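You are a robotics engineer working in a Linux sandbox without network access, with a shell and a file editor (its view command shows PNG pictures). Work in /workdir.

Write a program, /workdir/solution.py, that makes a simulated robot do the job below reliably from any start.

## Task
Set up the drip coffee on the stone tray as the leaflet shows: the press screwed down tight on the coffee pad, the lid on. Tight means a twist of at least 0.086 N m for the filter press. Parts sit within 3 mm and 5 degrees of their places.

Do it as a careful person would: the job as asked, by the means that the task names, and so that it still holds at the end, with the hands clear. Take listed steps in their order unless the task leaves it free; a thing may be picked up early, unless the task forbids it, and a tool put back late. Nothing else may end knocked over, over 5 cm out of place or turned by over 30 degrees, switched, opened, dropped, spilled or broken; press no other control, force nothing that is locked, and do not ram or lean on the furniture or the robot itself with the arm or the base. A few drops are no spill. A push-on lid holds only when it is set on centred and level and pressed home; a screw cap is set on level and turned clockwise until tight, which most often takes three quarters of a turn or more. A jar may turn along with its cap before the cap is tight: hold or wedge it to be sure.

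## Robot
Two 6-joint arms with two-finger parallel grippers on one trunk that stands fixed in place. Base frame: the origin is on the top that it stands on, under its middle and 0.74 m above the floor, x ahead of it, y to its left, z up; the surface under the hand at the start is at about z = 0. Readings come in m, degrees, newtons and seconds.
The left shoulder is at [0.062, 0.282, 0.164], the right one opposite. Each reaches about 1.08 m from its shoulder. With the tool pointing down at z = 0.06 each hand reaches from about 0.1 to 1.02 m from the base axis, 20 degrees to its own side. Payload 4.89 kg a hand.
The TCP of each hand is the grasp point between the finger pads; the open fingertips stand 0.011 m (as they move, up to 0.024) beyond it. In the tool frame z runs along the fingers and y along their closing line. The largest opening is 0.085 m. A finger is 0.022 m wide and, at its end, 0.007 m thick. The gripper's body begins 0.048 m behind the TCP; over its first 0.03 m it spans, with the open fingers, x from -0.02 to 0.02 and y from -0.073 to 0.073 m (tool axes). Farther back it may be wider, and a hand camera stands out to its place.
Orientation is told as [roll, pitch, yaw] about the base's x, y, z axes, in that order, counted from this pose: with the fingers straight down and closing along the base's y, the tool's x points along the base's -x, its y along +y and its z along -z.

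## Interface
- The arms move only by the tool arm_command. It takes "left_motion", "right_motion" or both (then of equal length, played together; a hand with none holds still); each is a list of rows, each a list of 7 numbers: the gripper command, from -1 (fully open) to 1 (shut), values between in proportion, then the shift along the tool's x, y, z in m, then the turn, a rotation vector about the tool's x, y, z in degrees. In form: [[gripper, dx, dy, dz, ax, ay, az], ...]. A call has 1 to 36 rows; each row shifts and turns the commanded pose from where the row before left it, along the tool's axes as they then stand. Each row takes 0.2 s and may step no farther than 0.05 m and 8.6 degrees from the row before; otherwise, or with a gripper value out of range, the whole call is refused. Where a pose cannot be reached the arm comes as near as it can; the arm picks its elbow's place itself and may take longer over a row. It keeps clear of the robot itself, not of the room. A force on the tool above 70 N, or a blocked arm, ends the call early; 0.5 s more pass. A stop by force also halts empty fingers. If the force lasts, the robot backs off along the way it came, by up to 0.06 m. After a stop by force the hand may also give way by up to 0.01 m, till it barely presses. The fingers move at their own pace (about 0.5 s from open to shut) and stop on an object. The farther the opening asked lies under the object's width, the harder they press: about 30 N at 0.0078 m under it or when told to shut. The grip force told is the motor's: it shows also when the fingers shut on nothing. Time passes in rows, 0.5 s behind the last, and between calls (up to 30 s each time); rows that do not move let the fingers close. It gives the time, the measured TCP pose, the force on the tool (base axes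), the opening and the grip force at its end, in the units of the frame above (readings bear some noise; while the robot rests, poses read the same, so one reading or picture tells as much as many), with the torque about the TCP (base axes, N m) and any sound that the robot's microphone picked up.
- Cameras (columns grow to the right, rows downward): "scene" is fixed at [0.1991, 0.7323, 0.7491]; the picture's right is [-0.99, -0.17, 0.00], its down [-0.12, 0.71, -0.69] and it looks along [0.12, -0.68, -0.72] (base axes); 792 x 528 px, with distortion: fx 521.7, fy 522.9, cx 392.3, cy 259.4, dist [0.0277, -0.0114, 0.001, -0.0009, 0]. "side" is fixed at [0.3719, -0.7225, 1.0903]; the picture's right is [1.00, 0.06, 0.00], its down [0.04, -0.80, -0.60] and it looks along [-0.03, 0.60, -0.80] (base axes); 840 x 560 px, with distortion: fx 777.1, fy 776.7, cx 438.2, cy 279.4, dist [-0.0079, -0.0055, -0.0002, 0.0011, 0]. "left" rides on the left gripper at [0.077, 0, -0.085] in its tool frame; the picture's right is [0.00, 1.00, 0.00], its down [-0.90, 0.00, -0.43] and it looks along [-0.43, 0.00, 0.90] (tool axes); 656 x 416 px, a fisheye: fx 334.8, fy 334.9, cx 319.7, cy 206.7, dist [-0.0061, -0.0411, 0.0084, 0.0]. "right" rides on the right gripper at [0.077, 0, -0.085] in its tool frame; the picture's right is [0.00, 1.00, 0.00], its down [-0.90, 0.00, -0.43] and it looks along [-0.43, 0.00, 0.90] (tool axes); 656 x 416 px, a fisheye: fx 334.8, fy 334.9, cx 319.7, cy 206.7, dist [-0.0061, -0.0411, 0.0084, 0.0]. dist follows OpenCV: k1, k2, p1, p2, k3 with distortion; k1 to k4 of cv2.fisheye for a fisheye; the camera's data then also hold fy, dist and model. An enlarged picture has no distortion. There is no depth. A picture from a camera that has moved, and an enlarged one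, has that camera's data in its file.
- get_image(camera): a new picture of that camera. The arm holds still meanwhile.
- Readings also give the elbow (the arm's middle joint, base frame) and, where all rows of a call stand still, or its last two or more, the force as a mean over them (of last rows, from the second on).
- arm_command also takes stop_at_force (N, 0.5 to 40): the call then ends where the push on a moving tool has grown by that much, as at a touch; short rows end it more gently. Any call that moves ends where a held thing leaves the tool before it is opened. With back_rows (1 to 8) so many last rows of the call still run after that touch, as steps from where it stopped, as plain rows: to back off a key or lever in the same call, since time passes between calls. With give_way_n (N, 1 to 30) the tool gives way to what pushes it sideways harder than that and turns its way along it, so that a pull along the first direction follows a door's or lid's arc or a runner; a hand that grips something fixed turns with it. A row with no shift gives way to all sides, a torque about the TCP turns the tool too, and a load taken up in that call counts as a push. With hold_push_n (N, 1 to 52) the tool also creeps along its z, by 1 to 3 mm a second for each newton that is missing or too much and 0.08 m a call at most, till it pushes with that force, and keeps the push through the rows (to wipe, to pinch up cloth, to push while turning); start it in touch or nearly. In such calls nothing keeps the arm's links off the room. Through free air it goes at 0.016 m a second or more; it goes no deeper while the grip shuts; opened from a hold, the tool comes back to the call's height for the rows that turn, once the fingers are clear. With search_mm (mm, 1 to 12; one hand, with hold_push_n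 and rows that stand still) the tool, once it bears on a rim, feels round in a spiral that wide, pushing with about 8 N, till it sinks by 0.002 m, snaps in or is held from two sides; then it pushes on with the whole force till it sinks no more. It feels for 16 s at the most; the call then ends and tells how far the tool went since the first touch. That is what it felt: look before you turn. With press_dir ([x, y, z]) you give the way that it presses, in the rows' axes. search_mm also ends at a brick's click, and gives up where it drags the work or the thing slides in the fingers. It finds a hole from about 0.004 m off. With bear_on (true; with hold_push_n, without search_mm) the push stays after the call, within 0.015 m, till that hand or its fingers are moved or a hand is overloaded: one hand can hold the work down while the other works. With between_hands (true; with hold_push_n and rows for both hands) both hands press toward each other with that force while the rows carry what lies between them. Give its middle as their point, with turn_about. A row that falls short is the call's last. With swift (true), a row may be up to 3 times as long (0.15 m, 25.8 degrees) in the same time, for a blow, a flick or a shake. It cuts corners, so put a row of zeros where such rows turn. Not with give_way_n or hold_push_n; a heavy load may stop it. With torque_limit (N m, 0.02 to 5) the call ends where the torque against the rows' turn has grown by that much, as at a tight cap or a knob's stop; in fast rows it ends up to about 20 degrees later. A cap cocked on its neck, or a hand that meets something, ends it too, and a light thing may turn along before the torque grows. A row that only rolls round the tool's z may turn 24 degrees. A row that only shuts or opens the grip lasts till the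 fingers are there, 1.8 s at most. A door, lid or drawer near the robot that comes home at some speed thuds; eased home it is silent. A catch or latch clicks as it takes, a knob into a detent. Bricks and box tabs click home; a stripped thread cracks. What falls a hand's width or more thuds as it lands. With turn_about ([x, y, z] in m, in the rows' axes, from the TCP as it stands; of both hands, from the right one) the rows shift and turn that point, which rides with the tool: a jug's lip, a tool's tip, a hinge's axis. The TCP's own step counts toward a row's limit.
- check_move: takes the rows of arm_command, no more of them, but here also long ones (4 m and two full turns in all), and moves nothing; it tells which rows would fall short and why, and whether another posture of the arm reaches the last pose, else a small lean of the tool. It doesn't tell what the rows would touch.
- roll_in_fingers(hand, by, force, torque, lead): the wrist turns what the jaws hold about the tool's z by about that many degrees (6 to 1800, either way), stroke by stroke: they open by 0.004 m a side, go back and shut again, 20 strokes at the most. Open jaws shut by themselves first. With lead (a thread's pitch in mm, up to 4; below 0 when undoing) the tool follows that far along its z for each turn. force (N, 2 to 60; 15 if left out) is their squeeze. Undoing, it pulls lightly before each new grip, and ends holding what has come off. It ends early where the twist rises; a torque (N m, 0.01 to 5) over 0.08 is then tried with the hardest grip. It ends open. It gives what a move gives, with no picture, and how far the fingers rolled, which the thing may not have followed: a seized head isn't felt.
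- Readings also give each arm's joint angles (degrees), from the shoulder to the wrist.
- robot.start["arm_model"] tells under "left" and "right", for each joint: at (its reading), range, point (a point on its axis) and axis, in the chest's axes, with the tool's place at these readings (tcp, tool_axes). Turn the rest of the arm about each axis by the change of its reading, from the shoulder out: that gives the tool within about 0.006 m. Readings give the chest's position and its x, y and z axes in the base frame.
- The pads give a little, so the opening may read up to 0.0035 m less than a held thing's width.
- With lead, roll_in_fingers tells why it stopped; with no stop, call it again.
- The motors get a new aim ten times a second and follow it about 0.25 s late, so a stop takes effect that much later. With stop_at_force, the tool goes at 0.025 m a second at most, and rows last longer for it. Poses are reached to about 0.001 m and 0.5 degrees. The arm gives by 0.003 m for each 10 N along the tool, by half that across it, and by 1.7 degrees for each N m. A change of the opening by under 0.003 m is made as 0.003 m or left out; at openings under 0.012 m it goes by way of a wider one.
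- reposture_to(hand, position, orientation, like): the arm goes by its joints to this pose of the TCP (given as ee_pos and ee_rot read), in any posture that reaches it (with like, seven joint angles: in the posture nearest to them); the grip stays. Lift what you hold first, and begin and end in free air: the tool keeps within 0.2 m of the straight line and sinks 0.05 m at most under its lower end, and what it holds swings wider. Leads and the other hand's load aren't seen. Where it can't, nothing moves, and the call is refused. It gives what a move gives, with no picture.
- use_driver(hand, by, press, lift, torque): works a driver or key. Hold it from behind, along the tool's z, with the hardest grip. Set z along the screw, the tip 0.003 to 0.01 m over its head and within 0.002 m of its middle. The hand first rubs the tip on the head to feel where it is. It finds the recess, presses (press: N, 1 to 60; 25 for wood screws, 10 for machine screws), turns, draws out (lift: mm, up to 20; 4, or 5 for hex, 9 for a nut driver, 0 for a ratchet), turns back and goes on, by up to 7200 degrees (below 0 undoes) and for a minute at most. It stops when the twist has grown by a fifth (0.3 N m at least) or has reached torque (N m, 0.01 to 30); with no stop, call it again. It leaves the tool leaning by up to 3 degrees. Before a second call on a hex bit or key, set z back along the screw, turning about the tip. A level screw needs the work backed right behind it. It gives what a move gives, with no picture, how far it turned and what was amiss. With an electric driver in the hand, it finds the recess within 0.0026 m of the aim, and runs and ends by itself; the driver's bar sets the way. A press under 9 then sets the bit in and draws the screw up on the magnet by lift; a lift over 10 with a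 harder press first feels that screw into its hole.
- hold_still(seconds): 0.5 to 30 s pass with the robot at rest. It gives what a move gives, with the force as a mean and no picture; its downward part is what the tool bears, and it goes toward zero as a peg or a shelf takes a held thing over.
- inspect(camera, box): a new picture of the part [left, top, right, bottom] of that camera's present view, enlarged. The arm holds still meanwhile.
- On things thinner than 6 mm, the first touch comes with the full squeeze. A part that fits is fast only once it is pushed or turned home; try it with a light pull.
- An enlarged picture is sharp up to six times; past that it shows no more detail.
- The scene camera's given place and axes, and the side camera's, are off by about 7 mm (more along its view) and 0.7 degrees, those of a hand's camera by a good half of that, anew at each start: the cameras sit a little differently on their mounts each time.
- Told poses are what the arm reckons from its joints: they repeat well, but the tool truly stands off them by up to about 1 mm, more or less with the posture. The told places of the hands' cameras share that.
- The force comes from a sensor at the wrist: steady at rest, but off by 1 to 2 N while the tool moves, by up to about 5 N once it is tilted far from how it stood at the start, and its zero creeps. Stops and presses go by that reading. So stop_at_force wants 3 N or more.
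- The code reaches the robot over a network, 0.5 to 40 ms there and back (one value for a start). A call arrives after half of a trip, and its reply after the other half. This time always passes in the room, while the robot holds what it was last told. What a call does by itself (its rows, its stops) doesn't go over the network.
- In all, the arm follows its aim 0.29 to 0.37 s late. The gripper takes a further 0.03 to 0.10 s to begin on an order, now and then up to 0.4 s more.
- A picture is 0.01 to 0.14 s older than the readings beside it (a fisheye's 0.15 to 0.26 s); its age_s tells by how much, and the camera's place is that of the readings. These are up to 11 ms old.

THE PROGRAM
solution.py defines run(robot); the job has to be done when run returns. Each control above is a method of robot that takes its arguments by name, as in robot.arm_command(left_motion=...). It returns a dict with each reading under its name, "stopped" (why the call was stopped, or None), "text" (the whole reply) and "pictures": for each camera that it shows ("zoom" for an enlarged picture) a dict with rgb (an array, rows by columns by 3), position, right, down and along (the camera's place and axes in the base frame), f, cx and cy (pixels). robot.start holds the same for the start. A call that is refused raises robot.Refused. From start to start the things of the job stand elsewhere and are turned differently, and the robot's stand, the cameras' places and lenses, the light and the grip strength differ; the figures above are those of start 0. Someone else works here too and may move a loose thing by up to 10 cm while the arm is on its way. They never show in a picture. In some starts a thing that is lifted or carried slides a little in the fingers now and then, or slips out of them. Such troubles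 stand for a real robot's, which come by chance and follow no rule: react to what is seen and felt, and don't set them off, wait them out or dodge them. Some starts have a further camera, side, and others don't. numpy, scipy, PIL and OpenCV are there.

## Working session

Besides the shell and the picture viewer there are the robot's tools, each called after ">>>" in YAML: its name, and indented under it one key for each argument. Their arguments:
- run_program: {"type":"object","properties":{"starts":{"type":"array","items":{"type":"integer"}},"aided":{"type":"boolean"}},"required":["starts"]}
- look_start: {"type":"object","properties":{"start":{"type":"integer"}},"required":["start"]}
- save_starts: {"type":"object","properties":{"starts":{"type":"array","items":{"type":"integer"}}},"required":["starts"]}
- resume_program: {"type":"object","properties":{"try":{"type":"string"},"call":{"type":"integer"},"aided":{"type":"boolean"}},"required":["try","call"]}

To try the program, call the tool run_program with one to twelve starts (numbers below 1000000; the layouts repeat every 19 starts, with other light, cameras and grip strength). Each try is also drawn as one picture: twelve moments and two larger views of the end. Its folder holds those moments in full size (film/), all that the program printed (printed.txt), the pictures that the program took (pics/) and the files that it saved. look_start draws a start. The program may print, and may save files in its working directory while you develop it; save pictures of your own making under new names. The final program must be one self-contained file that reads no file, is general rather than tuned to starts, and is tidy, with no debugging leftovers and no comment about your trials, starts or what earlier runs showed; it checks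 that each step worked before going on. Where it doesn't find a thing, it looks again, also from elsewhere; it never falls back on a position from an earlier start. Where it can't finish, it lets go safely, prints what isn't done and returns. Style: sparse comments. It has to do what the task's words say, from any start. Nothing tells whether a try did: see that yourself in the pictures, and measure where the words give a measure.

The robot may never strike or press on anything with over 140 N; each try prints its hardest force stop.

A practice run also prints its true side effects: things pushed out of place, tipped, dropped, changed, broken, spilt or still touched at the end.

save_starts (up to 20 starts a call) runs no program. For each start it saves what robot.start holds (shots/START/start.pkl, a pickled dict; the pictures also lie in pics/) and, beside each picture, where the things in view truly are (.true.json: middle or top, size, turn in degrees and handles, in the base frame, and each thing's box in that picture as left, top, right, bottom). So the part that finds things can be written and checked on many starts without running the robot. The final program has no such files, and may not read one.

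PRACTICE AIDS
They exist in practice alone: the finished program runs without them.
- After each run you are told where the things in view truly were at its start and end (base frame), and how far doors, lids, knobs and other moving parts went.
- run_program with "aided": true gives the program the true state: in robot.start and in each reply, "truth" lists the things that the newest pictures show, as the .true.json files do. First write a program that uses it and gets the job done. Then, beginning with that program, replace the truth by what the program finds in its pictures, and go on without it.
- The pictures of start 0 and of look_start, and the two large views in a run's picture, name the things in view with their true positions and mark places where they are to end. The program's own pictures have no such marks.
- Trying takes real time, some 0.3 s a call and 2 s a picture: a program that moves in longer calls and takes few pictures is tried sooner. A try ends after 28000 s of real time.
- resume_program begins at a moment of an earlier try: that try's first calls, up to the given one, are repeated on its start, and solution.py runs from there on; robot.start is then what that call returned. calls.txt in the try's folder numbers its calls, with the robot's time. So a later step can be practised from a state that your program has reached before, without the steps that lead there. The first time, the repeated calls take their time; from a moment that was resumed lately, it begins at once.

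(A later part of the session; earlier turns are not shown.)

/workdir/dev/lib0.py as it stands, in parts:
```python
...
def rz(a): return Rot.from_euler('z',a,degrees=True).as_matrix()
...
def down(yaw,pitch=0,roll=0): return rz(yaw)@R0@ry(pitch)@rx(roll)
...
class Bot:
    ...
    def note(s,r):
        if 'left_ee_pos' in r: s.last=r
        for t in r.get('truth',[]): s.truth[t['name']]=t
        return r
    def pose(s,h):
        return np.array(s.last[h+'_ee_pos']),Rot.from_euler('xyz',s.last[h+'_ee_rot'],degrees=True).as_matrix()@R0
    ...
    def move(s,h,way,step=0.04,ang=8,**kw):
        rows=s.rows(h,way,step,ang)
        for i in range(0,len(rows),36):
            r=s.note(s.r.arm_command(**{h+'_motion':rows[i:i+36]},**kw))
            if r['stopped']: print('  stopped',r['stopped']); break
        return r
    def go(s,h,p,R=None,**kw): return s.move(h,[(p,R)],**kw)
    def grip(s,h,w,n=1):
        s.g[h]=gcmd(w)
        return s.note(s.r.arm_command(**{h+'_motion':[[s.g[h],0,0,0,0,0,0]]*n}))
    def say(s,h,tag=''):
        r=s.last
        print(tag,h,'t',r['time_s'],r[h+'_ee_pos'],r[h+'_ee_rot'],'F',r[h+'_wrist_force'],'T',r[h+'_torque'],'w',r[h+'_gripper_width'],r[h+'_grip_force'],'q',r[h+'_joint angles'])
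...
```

View /workdir/v/a.png

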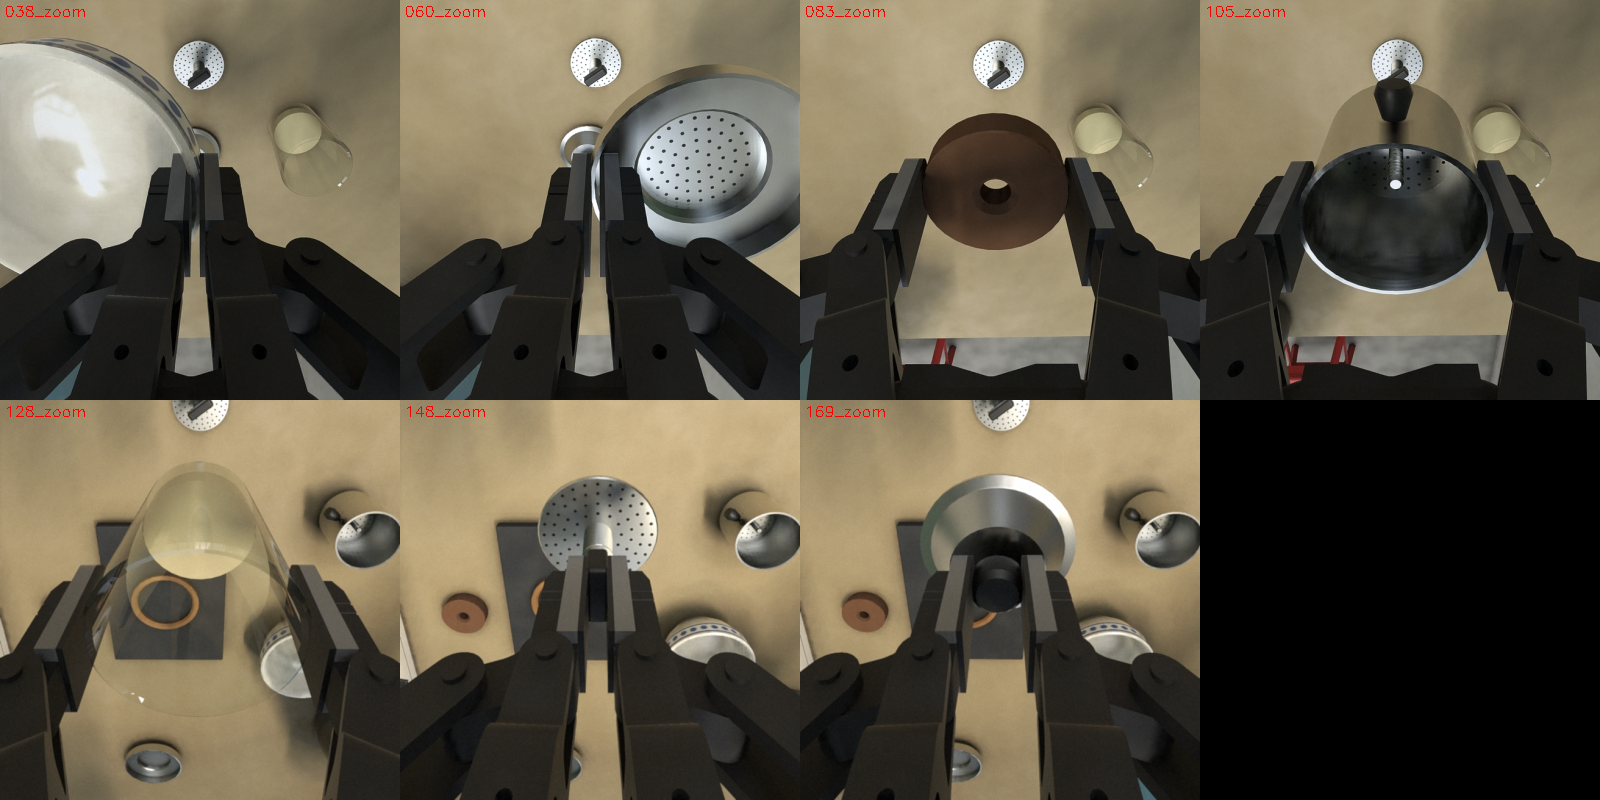

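View /workdir/v/b.png

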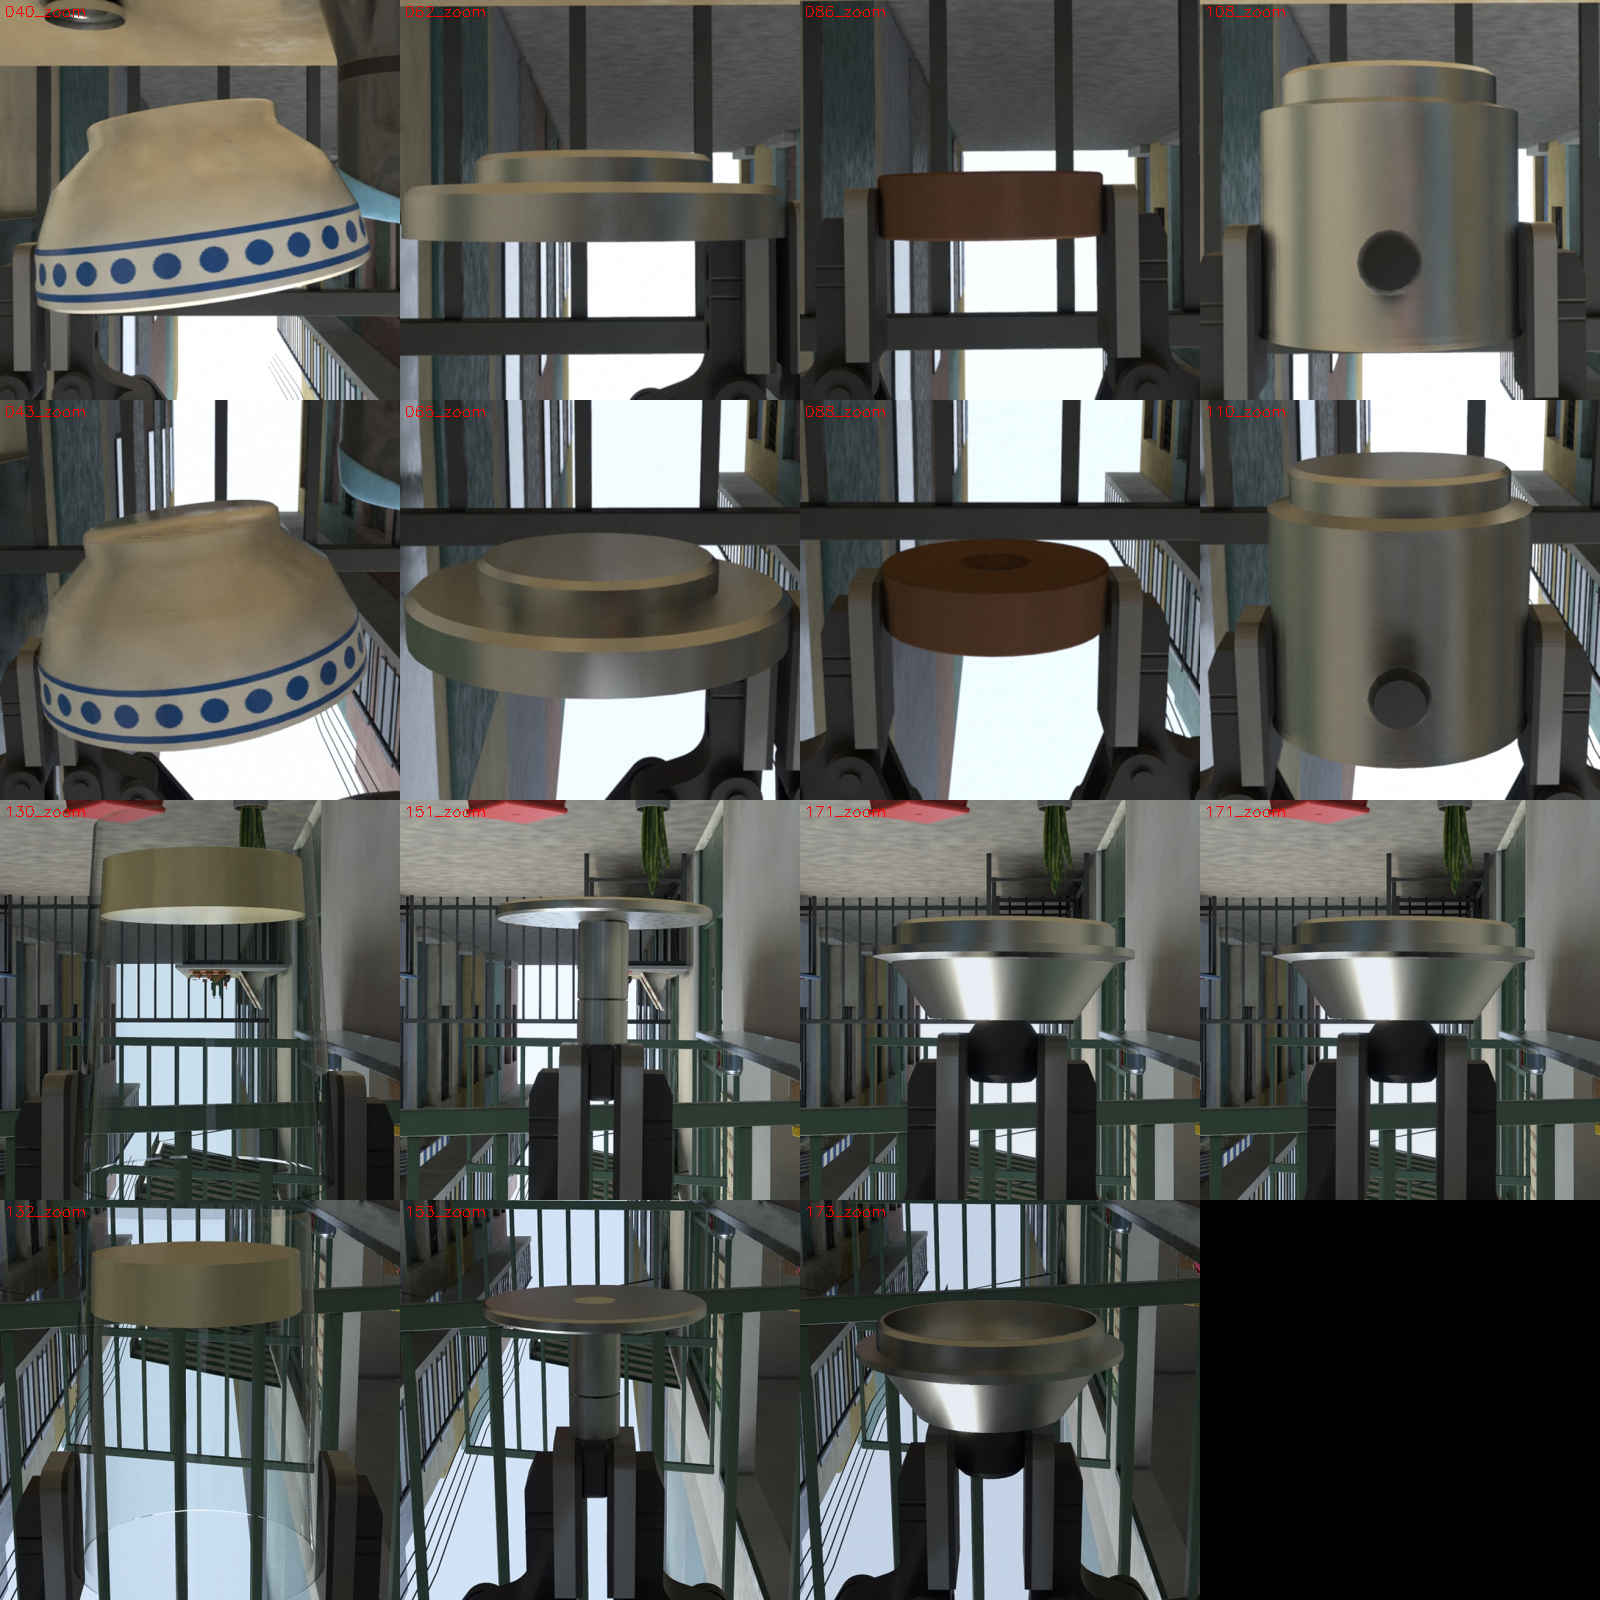

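```bash
cd /workdir; cat > dev/aided_common.py <<'E'
def ext(w): return float(np.interp(w,[0,0.02,0.04,0.055,0.07,0.085],[0.024,0.0243,0.0225,0.0201,0.0163,0.011]))
def see(b,h,*ns):
    b.note(b.r.get_image(camera=h))
    for n in ns: print('   ',b.truth[n])
def cen(b,n): return np.array(b.truth[n]['centre'])
def pick(b,h,p,R,w0,wc):
    b.grip(h,w0); p=np.array(p); z=R[:,2]
    q,_=b.pose(h)
    b.move(h,[([q[0],q[1],max(q[2],0.2)],None),([p[0],p[1],max(q[2],0.2)],R),(p-0.03*z,R)])
    b.go(h,p,R,step=0.01,stop_at_force=5)
    b.grip(h,wc); b.say(h,'grip')
E
cat dev/lib0.py dev/aided_common.py > solution.py; cat >> solution.py <<'E'
def run(robot):
    b=Bot(robot)
    T={k:np.array(v['centre']) for k,v in b.truth.items()}
    Y={k:v['yaw'] for k,v in b.truth.items()}
    C=T['stone tray'][:2]
    b.go('right',[0.40,-0.45,0.35],down(0))
    b.go('left',[0.35,0.35,0.33],down(0))
    def place(h,n,zfoot,w0,dyaw=0,lift=0.03):
        p0,R=b.pose(h); off=p0-np.array([*T[n][:2],0])
        Z=rz(dyaw); R2=Z@R; p1=np.array([*C,zfoot])+Z@off
        hi=max(p1[2]+0.05,p0[2]+0.1)
        b.move(h,[([p0[0],p0[1],hi],R),([p1[0],p1[1],hi],R2),(p1+[0,0,lift],R2)])
        b.go(h,p1+[0,0,lift],R2); see(b,h,n); b.say(h,'above')
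        b.go(h,p1-[0,0,0.015],R2,step=0.003,stop_at_force=4); b.say(h,'down')
        print(n,'foot z',b.pose(h)[0][2]-off[2]); see(b,h,n)
        b.grip(h,w0); p,R=b.pose(h)
        b.move(h,[(p-0.03*R[:,2],R),([p[0],p[1],p[2]+0.08],R)]); see(b,h,n)
    R=down(-90,0,9); print(R)
    pick(b,'left',np.array([*T['warming bowl'][:2],0.034])+[0.0468,0,0]-R[:,2]*0.024,R,0.025,0); see(b,'left','warming bowl')
    place('left','warming bowl',0.012,0.02)
    b.go('left',[0.35,0.45,0.3],down(0))
    pick(b,'right',[*T['coffee glass'][:2],0.078],down(60),0.085,0.056)
    place('right','coffee glass',0.02,0.085,lift=0.05)
    b.go('right',[0.35,-0.3,0.3],down(0))
    pick(b,'left',[*(T['filter plate'][:2]+[0,-0.042]),0.0345],down(0),0.02,0)
    place('left','filter plate',0.098,0.015)
    pick(b,'left',[*T['filter chamber'][:2],0.0533],down(Y['filter chamber']),0.085,0.054)
    place('left','filter chamber',0.100,0.085,dyaw=Y['stone tray']-Y['filter chamber'])
    print('DONE chamber')
    for n in b.truth: print(b.truth[n])
E
```

```text
(no output)
```

>>> run_program:
  starts: [18]
  aided: true

```text
start 18: the program ran to its end; ended at 84 s after 53 calls; force stops 0; side effects: none; picture: runs/005_start18/film.png
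truly, at the start (base frame, m): stone tray middle [0.341, 0.186, 0.01], turned -90.0 degrees; warming bowl middle [0.176, 0.251, 0.025], turned 146.0 degrees; coffee glass middle [0.401, -0.097, 0.043], turned -17.0 degrees; filter plate middle [0.372, 0.502, 0.009], turned 72.0 degrees; filter chamber middle [0.15, 0.084, 0.029], turned -32.0 degrees; coffee pad middle [0.462, 0.21, 0.007], turned 162.0 degrees; filter lid middle [0.29, -0.128, 0.019], turned -115.0 degrees; filter press middle [0.3, -0.028, 0.023], turned 35.0 degrees; leaflet middle [0.639, 0.223, 0.133], turned -93.0 degrees
truly, at the end (base frame, m): stone tray middle [0.341, 0.186, 0.01], turned -90.0 degrees; warming bowl middle [0.101, 0.261, 0.025], turned 146.0 degrees; coffee glass middle [0.341, 0.186, 0.057], turned -17.0 degrees; filter plate middle [0.342, 0.186, 0.101], turned 71.0 degrees; filter chamber middle [0.341, 0.187, 0.123], turned -90.0 degrees; coffee pad middle [0.462, 0.21, 0.007], turned 162.0 degrees; filter lid middle [0.29, -0.128, 0.019], turned -115.0 degrees; filter press middle [0.3, -0.028, 0.023], turned 35.0 degrees; leaflet middle [0.639, 0.223, 0.133], turned -93.0 degrees
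0.101], 'size': [0.086, 0.086, 0.018], 'yaw': 71.0, 'tilt': 0, 'foot_top_z': [0.092, 0.11]}
grip left t 73.9 [0.1495, 0.0846, 0.0534] [-0.1, -0.3, -32.1] F [-0.2, 0.2, 0.5] T [-0.04, -0.02, 0.0] w 0.0592 19.8 q [52.3, -5.7, 0.0, 143.9, 138.5, 90.0, 20.3]
    {'name': 'filter chamber', 'centre': [0.341, 0.186, 0.159], 'size': [0.08, 0.06, 0.058], 'yaw': -90.0, 'tilt': 0, 'foot_top_z': [0.13, 0.188]}
above left t 78.1 [0.3412, 0.1859, 0.1833] [-0.1, -0.1, -89.9] F [-0.1, 0.5, -0.3] T [-0.06, 0.0, 0.0] w 0.0592 19.3 q [18.2, -16.9, 0.0, 128.6, 111.7, 89.9, -71.7]
  stopped stopped in row 14 (left hand): the force on the tool changed by as much as was asked; the commanded pose now lies on the row's line, as far along as the tool got
down left t 81.5 [0.341, 0.1872, 0.1471] [0.2, -0.4, -90.4] F [0.2, 0.1, 0.4] T [-0.03, 0.0, 0.01] w 0.0592 19.4 q [17.8, -14.6, 0.0, 133.1, 118.8, 89.6, -72.5]
filter chamber foot z 0.0937
    {'name': 'filter chamber', 'centre': [0.341, 0.187, 0.123], 'size': [0.08, 0.06, 0.058], 'yaw': -90.0, 'tilt': 0, 'foot_top_z': [0.094, 0.152]}
    {'name': 'filter chamber', 'centre': [0.341, 0.187, 0.123], 'size': [0.08, 0.06, 0.058], 'yaw': -90.0, 'tilt': 0, 'foot_top_z': [0.094, 0.152]}
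DONE chamber
{'name': 'stone tray', 'centre': [0.341, 0.186, 0.01], 'size': [0.19, 0.136, 0.02], 'yaw': -90.0, 'tilt': 0, 'foot_top_z': [0.0, 0.02]}
{'name': 'warming bowl', 'centre': [0.101, 0.261, 0.025], 'size': [0.104, 0.101, 0.05], 'yaw': 146.0, 'tilt': 0, 'foot_top_z': [0.0, 0.05]}
{'name': 'coffee glass', 'centre': [0.341, 0.186, 0.057], 'size': [0.063, 0.063, 0.085], 'yaw': -17.0, 'tilt': 0, 'foot_top_z': [0.014, 0.099]}
{'name': 'filter plate', 'centre': [0.342, 0.186, 0.101], 'size': [0.086, 0.086, 0.018], 'yaw': 71.0, 'tilt': 0, 'foot_top_z': [0.092, 0.11]}
{'name': 'filter chamber', 'centre': [0.341, 0.187, 0.123], 'size': [0.08, 0.06, 0.058], 'yaw': -90.0, 'tilt': 0, 'foot_top_z': [0.094, 0.152]}
{'name': 'coffee pad', 'centre': [0.462, 0.21, 0.007], 'size': [0.051, 0.048, 0.014], 'yaw': 162.0, 'tilt': 0, 'foot_top_z': [0.0, 0.014]}
{'name': 'filter lid', 'centre': [0.29, -0.128, 0.019], 'size': [0.062, 0.062, 0.037], 'yaw': -115.0, 'tilt': 0, 'foot_top_z': [0.0, 0.037]}
{'name': 'filter press', 'centre': [0.3, -0.028, 0.023], 'size': [0.052, 0.049, 0.045], 'yaw': 35.0, 'tilt': 0, 'foot_top_z': [0.0, 0.045]}
{'name': 'leaflet', 'centre': [0.639, 0.223, 0.133], 'size': [0.42, 0.193, 0.265], 'yaw': -93.0, 'tilt': 0, 'foot_top_z': [0.0, 0.265]}
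```

```bash
cd /workdir; head -22 runs/005_start18/printed.txt | sed 's/ q \[.*//' | cut -c1-200; cat runs/005_start18/calls.txt | head -20 | tr '\n' ';'
```

```text
[[-2.22044605e-16  9.87688341e-01 -1.56434465e-01]
 [ 1.00000000e+00  2.19310867e-16 -3.47354290e-17]
 [ 0.00000000e+00 -1.56434465e-01 -9.87688341e-01]]
grip left t 13.6 [0.2272, 0.251, 0.0574] [-8.6, 0.2, -90.0] F [-0.3, 0.3, 0.0] T [-0.02, -0.03, 0.02] w 0.0 27.6
    {'name': 'warming bowl', 'centre': [0.101, 0.261, 0.025], 'size': [0.104, 0.101, 0.05], 'yaw': 146.0, 'tilt': 0, 'foot_top_z': [0.0, 0.05]}
    {'name': 'warming bowl', 'centre': [0.101, 0.261, 0.025], 'size': [0.104, 0.101, 0.05], 'yaw': 146.0, 'tilt': 0, 'foot_top_z': [0.0, 0.05]}
above left t 17.2 [0.391, 0.1857, 0.0999] [-8.5, 0.4, -90.0] F [-0.3, 0.4, 0.5] T [-0.04, -0.05, 0.02] w 0.0 27.3
down left t 21.1 [0.3926, 0.1861, 0.0543] [-8.8, 0.1, -90.0] F [-0.5, 0.4, 0.7] T [-0.05, -0.06, 0.01] w 0.0 27.4
warming bowl foot z -0.0030999999999999986
    {'name': 'warming bowl', 'centre': [0.101, 0.261, 0.025], 'size': [0.104, 0.101, 0.05], 'yaw': 146.0, 'tilt': 0, 'foot_top_z': [0.0, 0.05]}
    {'name': 'warming bowl', 'centre': [0.101, 0.261, 0.025], 'size': [0.104, 0.101, 0.05], 'yaw': 146.0, 'tilt': 0, 'foot_top_z': [0.0, 0.05]}
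grip right t 35.1 [0.4014, -0.0971, 0.0786] [-0.1, -0.2, 60.1] F [-1.1, 0.1, 2.5] T [-0.04, -0.03, 0.02] w 0.0616 19.6
    {'name': 'coffee glass', 'centre': [0.341, 0.186, 0.112], 'size': [0.063, 0.063, 0.085], 'yaw': -17.0, 'tilt': 0, 'foot_top_z': [0.07, 0.155]}
above right t 39.1 [0.3415, 0.1853, 0.1484] [-0.1, -0.2, 60.1] F [-0.4, 0.1, -1.4] T [0.0, -0.03, 0.02] w 0.0616 20.3
  stopped stopped in row 22 (right hand): the force on the tool changed by as much as was asked; the commanded pose now lies on the row's line, as far along as the tool got
down right t 43.9 [0.3417, 0.1856, 0.0925] [-0.1, -0.2, 60.1] F [-0.6, -0.5, 0.4] T [0.09, -0.05, 0.01] w 0.0616 20.1
coffee glass foot z 0.013899999999999996
    {'name': 'coffee glass', 'centre': [0.341, 0.186, 0.057], 'size': [0.063, 0.063, 0.085], 'yaw': -17.0, 'tilt': 0, 'foot_top_z': [0.014, 0.099]}
    {'name': 'coffee glass', 'centre': [0.341, 0.186, 0.057], 'size': [0.063, 0.063, 0.085], 'yaw': -17.0, 'tilt': 0, 'foot_top_z': [0.014, 0.099]}
grip left t 55.9 [0.3721, 0.46, 0.0344] [-0.3, -0.3, 0.0] F [-0.2, 0.0, 0.2] T [-0.01, 0.0, 0.04] w 0.004 30.3
    {'name': 'filter plate', 'centre': [0.342, 0.185, 0.137], 'size': [0.086, 0.086, 0.018], 'yaw': 71.0, 'tilt': 0, 'foot_top_z': [0.128, 0.146]}
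above left t 60.1 [0.3415, 0.144, 0.1628] [-0.3, -0.2, 0.0] F [-0.2, 0.5, 0.0] T [-0.07, -0.02, -0.01] w 0.004 30.3
1 2.7 s arm_command;2 4.4 s arm_command;3 5.7 s arm_command;4 10.4 s arm_command;5 12.3 s arm_command;6 13.6 s arm_command;7 13.6 s get_image;8 16.3 s arm_command;9 17.2 s arm_command;10 17.2 s get_image;11 21.1 s arm_command;12 21.1 s get_image;13 22.2 s arm_command;14 23.4 s arm_command;15 23.5 s get_image;16 26.6 s arm_command;17 27.4 s arm_command;18 31.5 s arm_command;19 33.4 s arm_command;20 35.1 s arm_command;
```

View /workdir/runs/005_start18/film.png

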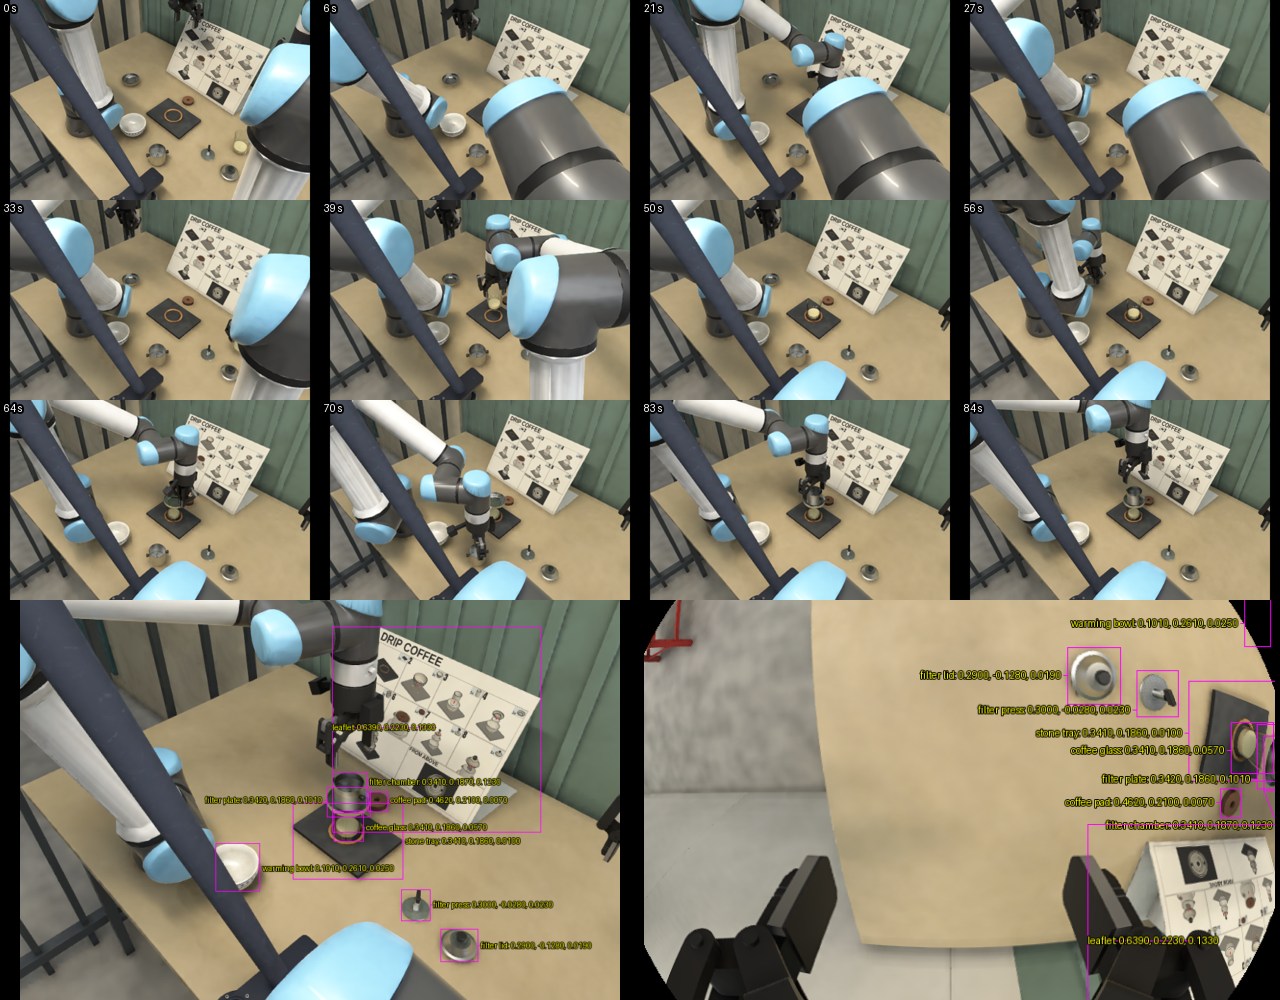

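```bash
cd /workdir; cat >> dev/aided_common.py <<'E'
def pick2(b,h,n,off,R,w0,wc):
    for k in range(3):
        c=cen(b,n)*[1,1,0]; p=c+off; z=R[:,2]
        b.grip(h,w0); q,_=b.pose(h); hi=max(q[2],0.25) if k==0 else q[2]+0.05
        b.move(h,[([q[0],q[1],hi],None),([p[0],p[1],hi],R),(p-0.05*z,R)])
        see(b,h)
        if np.linalg.norm(cen(b,n)*[1,1,0]-c)<0.003: break
        print('moved',n)
    b.go(h,p,R,step=0.01,stop_at_force=5)
    b.grip(h,wc); b.say(h,'grip')
    return c
def place(b,h,n,c,C,zfoot,w0,dyaw=0,lift=0.03):
    p0,R=b.pose(h); off=p0-c
    Z=rz(dyaw); R2=Z@R; p1=np.array([*C,zfoot])+Z@off
    hi=max(p1[2]+lift+0.02,p0[2]+0.1)
    b.move(h,[([p0[0],p0[1],hi],R),([p1[0],p1[1],hi],R2),(p1+[0,0,lift],R2)])
    b.go(h,p1+[0,0,lift],R2); see(b,h,n); b.say(h,'above')
    b.go(h,p1-[0,0,0.015],R2,step=0.003,stop_at_force=4); b.say(h,'down')
    print(n,'foot z',b.pose(h)[0][2]-off[2]); see(b,h,n)
    if w0 is None: return
    b.grip(h,w0); p,R=b.pose(h)
    b.move(h,[(p-0.03*R[:,2],R),([p[0],p[1],p[2]+0.08],R)]); see(b,h,n)
E
cat dev/lib0.py dev/aided_common.py > solution.py; cat >> solution.py <<'E'
def run(robot):
    b=Bot(robot)
    Y={k:v['yaw'] for k,v in b.truth.items()}
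    C=cen(b,'stone tray')[:2]
    b.go('right',[0.40,-0.45,0.35],down(0))
    b.go('left',[0.35,0.35,0.33],down(0))
    R=down(0,0,9)
    c=pick2(b,'left','warming bowl',np.array([0,0.0468,0.034])-R[:,2]*0.024,R,0.025,0); see(b,'left','warming bowl')
    place(b,'left','warming bowl',c,C,0.014,0.02)
    b.go('left',[0.35,0.45,0.3],down(0))
    c=pick2(b,'right','coffee glass',np.array([0,0,0.078]),down(60),0.085,0.056)
    place(b,'right','coffee glass',c,C,0.02,0.085,lift=0.05)
    b.go('right',[0.35,-0.3,0.3],down(0))
    c=pick2(b,'left','filter plate',np.array([0,0.042,0.0345]),down(0),0.02,0)
    place(b,'left','filter plate',c,C,0.098,0.015)
    b.go('left',[0.35,0.45,0.3],down(0))
    c=pick2(b,'right','filter chamber',np.array([0,0,0.0533]),down(Y['filter chamber']),0.085,0.054)
    place(b,'right','filter chamber',c,C,0.100,0.085,dyaw=Y['stone tray']+180-Y['filter chamber'])
    b.go('right',[0.35,-0.3,0.3],down(0))
    c=pick2(b,'left','coffee pad',np.array([0,0,0.028]),down(-60),0.07,0.047)
    place(b,'left','coffee pad',c,C,0.152,0.062,lift=0.02)
    b.go('left',[0.35,0.45,0.3],down(0))
    c=pick2(b,'right','filter press',np.array([0,0,0.0575]),down(Y['filter press']),0.03,0)
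    place(b,'right','filter press',c,C,0.125,None,lift=0.045,dyaw=-Y['filter press']-30)
    for n in b.truth: print(b.truth[n])
E
```

```text
(no output)
```

>>> run_program:
  starts: [8]
  aided: true

```text
start 8: the program ran to its end; ended at 123 s after 86 calls; force stops 0; side effects: ph press is still touched; picture: runs/006_start8/film.png
truly, at the start (base frame, m): stone tray middle [0.35, 0.087, 0.01], turned -92.0 degrees; warming bowl middle [0.434, 0.3, 0.025], turned 163.0 degrees; coffee glass middle [0.38, -0.129, 0.043], turned -12.0 degrees; filter plate middle [0.207, 0.497, 0.009], turned -95.0 degrees; filter chamber middle [0.491, -0.197, 0.029], turned 96.0 degrees; coffee pad middle [0.137, 0.252, 0.007], turned 41.0 degrees; filter lid middle [0.218, -0.127, 0.019], turned -178.0 degrees; filter press middle [0.207, 0.094, 0.023], turned 100.0 degrees; leaflet middle [0.636, 0.121, 0.133], turned -87.0 degrees
truly, at the end (base frame, m): stone tray middle [0.35, 0.087, 0.01], turned -92.0 degrees; warming bowl middle [0.35, 0.086, 0.039], turned 162.0 degrees; coffee glass middle [0.351, 0.086, 0.068], turned -12.0 degrees; filter plate middle [0.207, 0.497, 0.009], turned -95.0 degrees; filter chamber middle [0.351, 0.086, 0.129], turned 89.0 degrees; coffee pad middle [0.137, 0.252, 0.007], turned 41.0 degrees; filter lid middle [0.218, -0.127, 0.019], turned -178.0 degrees; filter press middle [0.351, 0.087, 0.15], turned -30.0 degrees; leaflet middle [0.636, 0.121, 0.133], turned -87.0 degrees
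52, 0.007], 'size': [0.051, 0.048, 0.014], 'yaw': 41.0, 'tilt': 0, 'foot_top_z': [0.0, 0.014]}
    {'name': 'coffee pad', 'centre': [0.137, 0.252, 0.007], 'size': [0.051, 0.048, 0.014], 'yaw': 41.0, 'tilt': 0, 'foot_top_z': [0.0, 0.014]}
grip right t 112.6 [0.2073, 0.0938, 0.0566] [-0.1, 0.0, 99.8] F [-0.7, -0.5, 0.1] T [0.06, -0.11, 0.03] w 0.0069 20.5 q [59.5, 18.1, 0.0, 115.2, 133.4, 90.1, -40.3]
    {'name': 'filter press', 'centre': [0.35, 0.086, 0.192], 'size': [0.052, 0.049, 0.045], 'yaw': -30.0, 'tilt': 1, 'foot_top_z': [0.169, 0.215]}
above right t 118.7 [0.3494, 0.0869, 0.2262] [-0.4, -0.1, -30.4] F [0.1, 0.2, -0.5] T [-0.04, 0.01, 0.04] w 0.0069 20.7 q [47.1, 12.7, 0.0, 93.5, 105.9, 90.2, 77.5]
  stopped stopped in row 16 (right hand): the force on the tool changed by as much as was asked; the commanded pose now lies on the row's line, as far along as the tool got
down right t 122.5 [0.3504, 0.0869, 0.1844] [0.1, 0.0, -30.4] F [0.7, 0.8, 1.2] T [-0.06, 0.03, 0.04] w 0.0069 20.6 q [46.9, 14.4, 0.0, 98.0, 112.5, 90.0, 77.3]
filter press foot z 0.12780000000000002
    {'name': 'filter press', 'centre': [0.351, 0.087, 0.15], 'size': [0.052, 0.049, 0.045], 'yaw': -30.0, 'tilt': 0, 'foot_top_z': [0.127, 0.173]}
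{'name': 'stone tray', 'centre': [0.35, 0.087, 0.01], 'size': [0.19, 0.136, 0.02], 'yaw': -92.0, 'tilt': 0, 'foot_top_z': [0.0, 0.02]}
{'name': 'warming bowl', 'centre': [0.35, 0.086, 0.039], 'size': [0.104, 0.101, 0.05], 'yaw': 162.0, 'tilt': 0, 'foot_top_z': [0.014, 0.064]}
{'name': 'coffee glass', 'centre': [0.351, 0.086, 0.068], 'size': [0.063, 0.063, 0.085], 'yaw': -12.0, 'tilt': 1, 'foot_top_z': [0.025, 0.111]}
{'name': 'filter plate', 'centre': [0.207, 0.497, 0.009], 'size': [0.086, 0.086, 0.018], 'yaw': -95.0, 'tilt': 0, 'foot_top_z': [0.0, 0.018]}
{'name': 'filter chamber', 'centre': [0.351, 0.086, 0.129], 'size': [0.08, 0.06, 0.058], 'yaw': 89.0, 'tilt': 0, 'foot_top_z': [0.1, 0.158]}
{'name': 'coffee pad', 'centre': [0.137, 0.252, 0.007], 'size': [0.051, 0.048, 0.014], 'yaw': 41.0, 'tilt': 0, 'foot_top_z': [0.0, 0.014]}
{'name': 'filter lid', 'centre': [0.218, -0.127, 0.019], 'size': [0.062, 0.062, 0.037], 'yaw': -178.0, 'tilt': 0, 'foot_top_z': [0.0, 0.037]}
{'name': 'filter press', 'centre': [0.351, 0.087, 0.15], 'size': [0.052, 0.049, 0.045], 'yaw': -30.0, 'tilt': 0, 'foot_top_z': [0.127, 0.173]}
{'name': 'leaflet', 'centre': [0.636, 0.121, 0.133], 'size': [0.42, 0.193, 0.265], 'yaw': -87.0, 'tilt': 0, 'foot_top_z': [0.0, 0.265]}
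```

```bash
cd /workdir; cat runs/006_start8/printed.txt | sed "s/ q \[.*//; s/'size': [^]]*\], //" | grep -v stopped | cut -c1-170 | head -52; tail -2 runs/006_start8/calls.txt
```

```text
grip left t 11.8 [0.4341, 0.3504, 0.057] [-9.1, 0.2, -0.1] F [-0.6, -0.1, 0.8] T [0.13, -0.06, 0.0] w 0.0043 18.7
    {'name': 'warming bowl', 'centre': [0.434, 0.299, 0.026], 'yaw': 163.0, 'tilt': 1, 'foot_top_z': [-0.001, 0.052]}
    {'name': 'warming bowl', 'centre': [0.35, 0.086, 0.07], 'yaw': 163.0, 'tilt': 1, 'foot_top_z': [0.044, 0.096]}
above left t 15.5 [0.3499, 0.1371, 0.1013] [-9.1, 0.2, -0.1] F [-0.2, -0.5, -0.5] T [0.19, -0.01, 0.0] w 0.0043 18.5
down left t 18.6 [0.3502, 0.1381, 0.0708] [-9.1, 0.2, -0.1] F [0.4, 0.2, 1.2] T [0.12, 0.04, -0.02] w 0.0043 18.3
warming bowl foot z 0.0138
    {'name': 'warming bowl', 'centre': [0.35, 0.087, 0.04], 'yaw': 162.0, 'tilt': 2, 'foot_top_z': [0.013, 0.066]}
    {'name': 'warming bowl', 'centre': [0.35, 0.086, 0.039], 'yaw': 162.0, 'tilt': 0, 'foot_top_z': [0.014, 0.064]}
grip right t 33.2 [0.3798, -0.1287, 0.0775] [0.3, 0.2, 60.1] F [0.3, -0.4, 0.5] T [0.04, 0.03, 0.02] w 0.062 19.8
    {'name': 'coffee glass', 'centre': [0.351, 0.087, 0.112], 'yaw': -12.0, 'tilt': 0, 'foot_top_z': [0.07, 0.155]}
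above right t 36.8 [0.3505, 0.0871, 0.1474] [0.3, 0.2, 59.6] F [-0.7, -0.1, -1.7] T [0.02, -0.11, 0.03] w 0.062 20.4
down right t 40.8 [0.3502, 0.0866, 0.1025] [0.3, 0.1, 60.1] F [0.1, -0.8, 0.5] T [0.15, 0.0, 0.02] w 0.062 19.9
coffee glass foot z 0.024999999999999994
    {'name': 'coffee glass', 'centre': [0.35, 0.086, 0.068], 'yaw': -12.0, 'tilt': 0, 'foot_top_z': [0.025, 0.11]}
    {'name': 'coffee glass', 'centre': [0.35, 0.086, 0.068], 'yaw': -12.0, 'tilt': 0, 'foot_top_z': [0.025, 0.11]}
grip left t 51.7 [0.2068, 0.5392, 0.1563] [0.1, -0.1, 0.0] F [-0.5, 0.0, 1.1] T [0.0, -0.06, 0.01] w 0.0 16.9
    {'name': 'filter plate', 'centre': [0.207, 0.497, 0.009], 'yaw': -95.0, 'tilt': 0, 'foot_top_z': [0.0, 0.018]}
above left t 54.5 [0.2231, 0.4947, 0.3039] [0.1, -0.1, 0.0] F [-0.6, 0.6, 0.3] T [-0.08, -0.06, -0.02] w 0.0 17.0
down left t 58.0 [0.2231, 0.4947, 0.3039] [0.1, -0.1, 0.0] F [-0.6, 0.6, 0.2] T [-0.06, -0.07, -0.01] w 0.0 17.3
filter plate foot z 0.1476
    {'name': 'filter plate', 'centre': [0.207, 0.497, 0.009], 'yaw': -95.0, 'tilt': 0, 'foot_top_z': [0.0, 0.018]}
    {'name': 'filter plate', 'centre': [0.207, 0.497, 0.009], 'yaw': -95.0, 'tilt': 0, 'foot_top_z': [0.0, 0.018]}
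grip right t 71.4 [0.4909, -0.1967, 0.0534] [-0.2, 0.1, 96.1] F [-0.2, -0.1, 0.5] T [0.05, -0.06, 0.02] w 0.0591 20.2
    {'name': 'filter chamber', 'centre': [0.351, 0.087, 0.159], 'yaw': 87.0, 'tilt': 0, 'foot_top_z': [0.13, 0.189]}
above right t 75.5 [0.3504, 0.0874, 0.1839] [-0.5, 0.0, 87.7] F [0.1, 0.1, -0.1] T [-0.01, 0.0, 0.02] w 0.0591 20.1
down right t 78.6 [0.3499, 0.0867, 0.1544] [-0.3, 0.4, 88.2] F [0.1, -0.5, 0.9] T [0.06, -0.02, 0.03] w 0.0591 20.2
filter chamber foot z 0.101
    {'name': 'filter chamber', 'centre': [0.35, 0.087, 0.13], 'yaw': 88.0, 'tilt': 0, 'foot_top_z': [0.101, 0.159]}
    {'name': 'filter chamber', 'centre': [0.351, 0.086, 0.129], 'yaw': 89.0, 'tilt': 1, 'foot_top_z': [0.1, 0.158]}
grip left t 90.5 [0.1364, 0.2521, 0.1604] [0.0, -0.2, -59.9] F [-0.7, -0.1, 0.7] T [0.02, -0.08, 0.0] w 0.0469 0.0
    {'name': 'coffee pad', 'centre': [0.137, 0.252, 0.007], 'yaw': 41.0, 'tilt': 0, 'foot_top_z': [0.0, 0.014]}
above left t 94.7 [0.3493, 0.0873, 0.3317] [0.0, -0.2, -59.9] F [-0.2, 0.0, 0.3] T [0.01, -0.02, -0.01] w 0.0472 0.0
down left t 97.8 [0.3494, 0.0869, 0.2974] [0.0, -0.2, -59.9] F [-0.2, -0.1, 0.8] T [0.03, -0.02, -0.01] w 0.0469 0.1
coffee pad foot z 0.137
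    {'name': 'coffee pad', 'centre': [0.137, 0.252, 0.007], 'yaw': 41.0, 'tilt': 0, 'foot_top_z': [0.0, 0.014]}
    {'name': 'coffee pad', 'centre': [0.137, 0.252, 0.007], 'yaw': 41.0, 'tilt': 0, 'foot_top_z': [0.0, 0.014]}
grip right t 112.6 [0.2073, 0.0938, 0.0566] [-0.1, 0.0, 99.8] F [-0.7, -0.5, 0.1] T [0.06, -0.11, 0.03] w 0.0069 20.5
    {'name': 'filter press', 'centre': [0.35, 0.086, 0.192], 'yaw': -30.0, 'tilt': 1, 'foot_top_z': [0.169, 0.215]}
above right t 118.7 [0.3494, 0.0869, 0.2262] [-0.4, -0.1, -30.4] F [0.1, 0.2, -0.5] T [-0.04, 0.01, 0.04] w 0.0069 20.7
down right t 122.5 [0.3504, 0.0869, 0.1844] [0.1, 0.0, -30.4] F [0.7, 0.8, 1.2] T [-0.06, 0.03, 0.04] w 0.0069 20.6
filter press foot z 0.12780000000000002
    {'name': 'filter press', 'centre': [0.351, 0.087, 0.15], 'yaw': -30.0, 'tilt': 0, 'foot_top_z': [0.127, 0.173]}
{'name': 'stone tray', 'centre': [0.35, 0.087, 0.01], 'yaw': -92.0, 'tilt': 0, 'foot_top_z': [0.0, 0.02]}
{'name': 'warming bowl', 'centre': [0.35, 0.086, 0.039], 'yaw': 162.0, 'tilt': 0, 'foot_top_z': [0.014, 0.064]}
{'name': 'coffee glass', 'centre': [0.351, 0.086, 0.068], 'yaw': -12.0, 'tilt': 1, 'foot_top_z': [0.025, 0.111]}
{'name': 'filter plate', 'centre': [0.207, 0.497, 0.009], 'yaw': -95.0, 'tilt': 0, 'foot_top_z': [0.0, 0.018]}
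{'name': 'filter chamber', 'centre': [0.351, 0.086, 0.129], 'yaw': 89.0, 'tilt': 0, 'foot_top_z': [0.1, 0.158]}
{'name': 'coffee pad', 'centre': [0.137, 0.252, 0.007], 'yaw': 41.0, 'tilt': 0, 'foot_top_z': [0.0, 0.014]}
{'name': 'filter lid', 'centre': [0.218, -0.127, 0.019], 'yaw': -178.0, 'tilt': 0, 'foot_top_z': [0.0, 0.037]}
{'name': 'filter press', 'centre': [0.351, 0.087, 0.15], 'yaw': -30.0, 'tilt': 0, 'foot_top_z': [0.127, 0.173]}
{'name': 'leaflet', 'centre': [0.636, 0.121, 0.133], 'yaw': -87.0, 'tilt': 0, 'foot_top_z': [0.0, 0.265]}
85 122.5 s arm_command
86 122.5 s get_image
```

```bash
cd /workdir; cat dev/lib0.py dev/aided_common.py > solution.py; cat >> solution.py <<'E'
def run(robot):
    b=Bot(robot)
    Y={k:v['yaw'] for k,v in b.truth.items()}
    C=cen(b,'stone tray')[:2]
    b.go('right',[0.40,-0.45,0.35],down(0))
    b.go('left',[0.35,0.35,0.33],down(0))
    R=down(0,0,9)
    c=pick2(b,'left','warming bowl',np.array([0,0.0468,0.034])-R[:,2]*0.024,R,0.025,0); see(b,'left','warming bowl')
    place(b,'left','warming bowl',c,C,0.014,0.02)
    b.go('left',[0.35,0.45,0.3],down(0))
    c=pick2(b,'right','coffee glass',np.array([0,0,0.078]),down(30),0.085,0.056)
    place(b,'right','coffee glass',c,C,0.025,0.085,lift=0.05)
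    b.go('right',[0.35,-0.35,0.3],down(0))
    c=pick2(b,'left','filter plate',np.array([0,0.042,0.0345]),down(0),0.02,0)
    place(b,'left','filter plate',c,C,0.103,0.015)
    b.go('left',[0.35,0.45,0.3],down(0))
    c=pick2(b,'right','filter chamber',np.array([0,0,0.0533]),down(Y['filter chamber']+180),0.085,0.054)
    place(b,'right','filter chamber',c,C,0.105,0.085,dyaw=Y['stone tray']-Y['filter chamber'])
    c=pick2(b,'right','coffee pad',np.array([0,0,0.028]),down(10),0.07,0.047)
    place(b,'right','coffee pad',c,C,0.160,0.062,lift=0.02)
    c=pick2(b,'right','filter press',np.array([0,0,0.0575]),down(Y['filter press']),0.03,0)
    place(b,'right','filter press',c,C,0.125,None,lift=0.045,dyaw=-Y['filter press']+170)
    for n in b.truth: print(b.truth[n])
E
```

```text
(no output)
```

>>> run_program:
  starts: [3]
  aided: true

```text
start 3: the program ran to its end; ended at 122 s after 81 calls; force stops 0; side effects: ph press is still touched; picture: runs/007_start3/film.png
truly, at the start (base frame, m): stone tray middle [0.335, 0.016, 0.01], turned -78.0 degrees; warming bowl middle [0.354, 0.246, 0.025], turned -109.0 degrees; coffee glass middle [0.143, -0.063, 0.043], turned -176.0 degrees; filter plate middle [0.441, 0.407, 0.009], turned -102.0 degrees; filter chamber middle [0.269, -0.229, 0.029], turned -110.0 degrees; coffee pad middle [0.481, -0.066, 0.007], turned -73.0 degrees; filter lid middle [0.466, -0.147, 0.019], turned 83.0 degrees; filter press middle [0.193, 0.058, 0.023], turned 46.0 degrees; leaflet middle [0.635, 0.014, 0.133], turned -92.0 degrees
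truly, at the end (base frame, m): stone tray middle [0.335, 0.016, 0.01], turned -78.0 degrees; warming bowl middle [0.336, 0.015, 0.039], turned -109.0 degrees; coffee glass middle [0.335, 0.015, 0.068], turned -177.0 degrees; filter plate middle [0.334, 0.016, 0.112], turned -104.0 degrees; filter chamber middle [0.334, 0.016, 0.134], turned -78.0 degrees; coffee pad middle [0.334, 0.015, 0.122], turned -70.0 degrees; filter lid middle [0.466, -0.147, 0.019], turned 83.0 degrees; filter press middle [0.334, 0.016, 0.155], turned 170.0 degrees; leaflet middle [0.635, 0.014, 0.133], turned -92.0 degrees
e': [0.051, 0.048, 0.014], 'yaw': -73.0, 'tilt': 0, 'foot_top_z': [0.156, 0.17]}
    {'name': 'coffee pad', 'centre': [0.334, 0.015, 0.123], 'size': [0.051, 0.048, 0.014], 'yaw': -70.0, 'tilt': 0, 'foot_top_z': [0.115, 0.13]}
grip right t 112.1 [0.1934, 0.0583, 0.0576] [-0.2, -0.1, 46.0] F [0.8, 0.5, 0.4] T [-0.06, 0.09, -0.01] w 0.0067 33.1 q [58.9, 13.7, 0.0, 121.3, 135.1, 90.2, 12.9]
    {'name': 'filter press', 'centre': [0.333, 0.016, 0.193], 'size': [0.052, 0.049, 0.045], 'yaw': 170.0, 'tilt': 1, 'foot_top_z': [0.17, 0.215]}
above right t 118.1 [0.3347, 0.016, 0.2274] [-0.3, -0.4, 170.4] F [-0.2, 0.4, 1.6] T [-0.08, -0.04, -0.03] w 0.0067 32.2 q [42.4, 3.1, 0.0, 104.5, 107.7, 89.5, -127.9]
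  stopped stopped in row 15 (right hand): the force on the tool changed by as much as was asked; the commanded pose now lies on the row's line, as far along as the tool got
down right t 121.7 [0.3347, 0.0167, 0.19] [0.1, -0.2, 169.9] F [0.1, -0.1, 1.9] T [0.01, 0.0, 0.0] w 0.0067 33.1 q [42.7, 5.2, 0.0, 108.1, 113.1, 89.9, -127.1]
filter press foot z 0.13240000000000002
    {'name': 'filter press', 'centre': [0.334, 0.016, 0.155], 'size': [0.052, 0.049, 0.045], 'yaw': 170.0, 'tilt': 0, 'foot_top_z': [0.132, 0.177]}
{'name': 'stone tray', 'centre': [0.335, 0.016, 0.01], 'size': [0.19, 0.136, 0.02], 'yaw': -78.0, 'tilt': 0, 'foot_top_z': [0.0, 0.02]}
{'name': 'warming bowl', 'centre': [0.336, 0.015, 0.039], 'size': [0.104, 0.101, 0.05], 'yaw': -109.0, 'tilt': 0, 'foot_top_z': [0.014, 0.064]}
{'name': 'coffee glass', 'centre': [0.335, 0.015, 0.068], 'size': [0.063, 0.063, 0.085], 'yaw': -177.0, 'tilt': 0, 'foot_top_z': [0.025, 0.11]}
{'name': 'filter plate', 'centre': [0.334, 0.016, 0.112], 'size': [0.086, 0.086, 0.018], 'yaw': -104.0, 'tilt': 0, 'foot_top_z': [0.103, 0.121]}
{'name': 'filter chamber', 'centre': [0.334, 0.016, 0.134], 'size': [0.08, 0.06, 0.058], 'yaw': -78.0, 'tilt': 0, 'foot_top_z': [0.105, 0.163]}
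{'name': 'coffee pad', 'centre': [0.334, 0.015, 0.122], 'size': [0.051, 0.048, 0.014], 'yaw': -70.0, 'tilt': 0, 'foot_top_z': [0.115, 0.13]}
{'name': 'filter lid', 'centre': [0.466, -0.147, 0.019], 'size': [0.062, 0.062, 0.037], 'yaw': 83.0, 'tilt': 0, 'foot_top_z': [0.0, 0.037]}
{'name': 'filter press', 'centre': [0.334, 0.016, 0.155], 'size': [0.052, 0.049, 0.045], 'yaw': 170.0, 'tilt': 0, 'foot_top_z': [0.132, 0.177]}
{'name': 'leaflet', 'centre': [0.635, 0.014, 0.133], 'size': [0.42, 0.193, 0.265], 'yaw': -92.0, 'tilt': 0, 'foot_top_z': [0.0, 0.265]}
```

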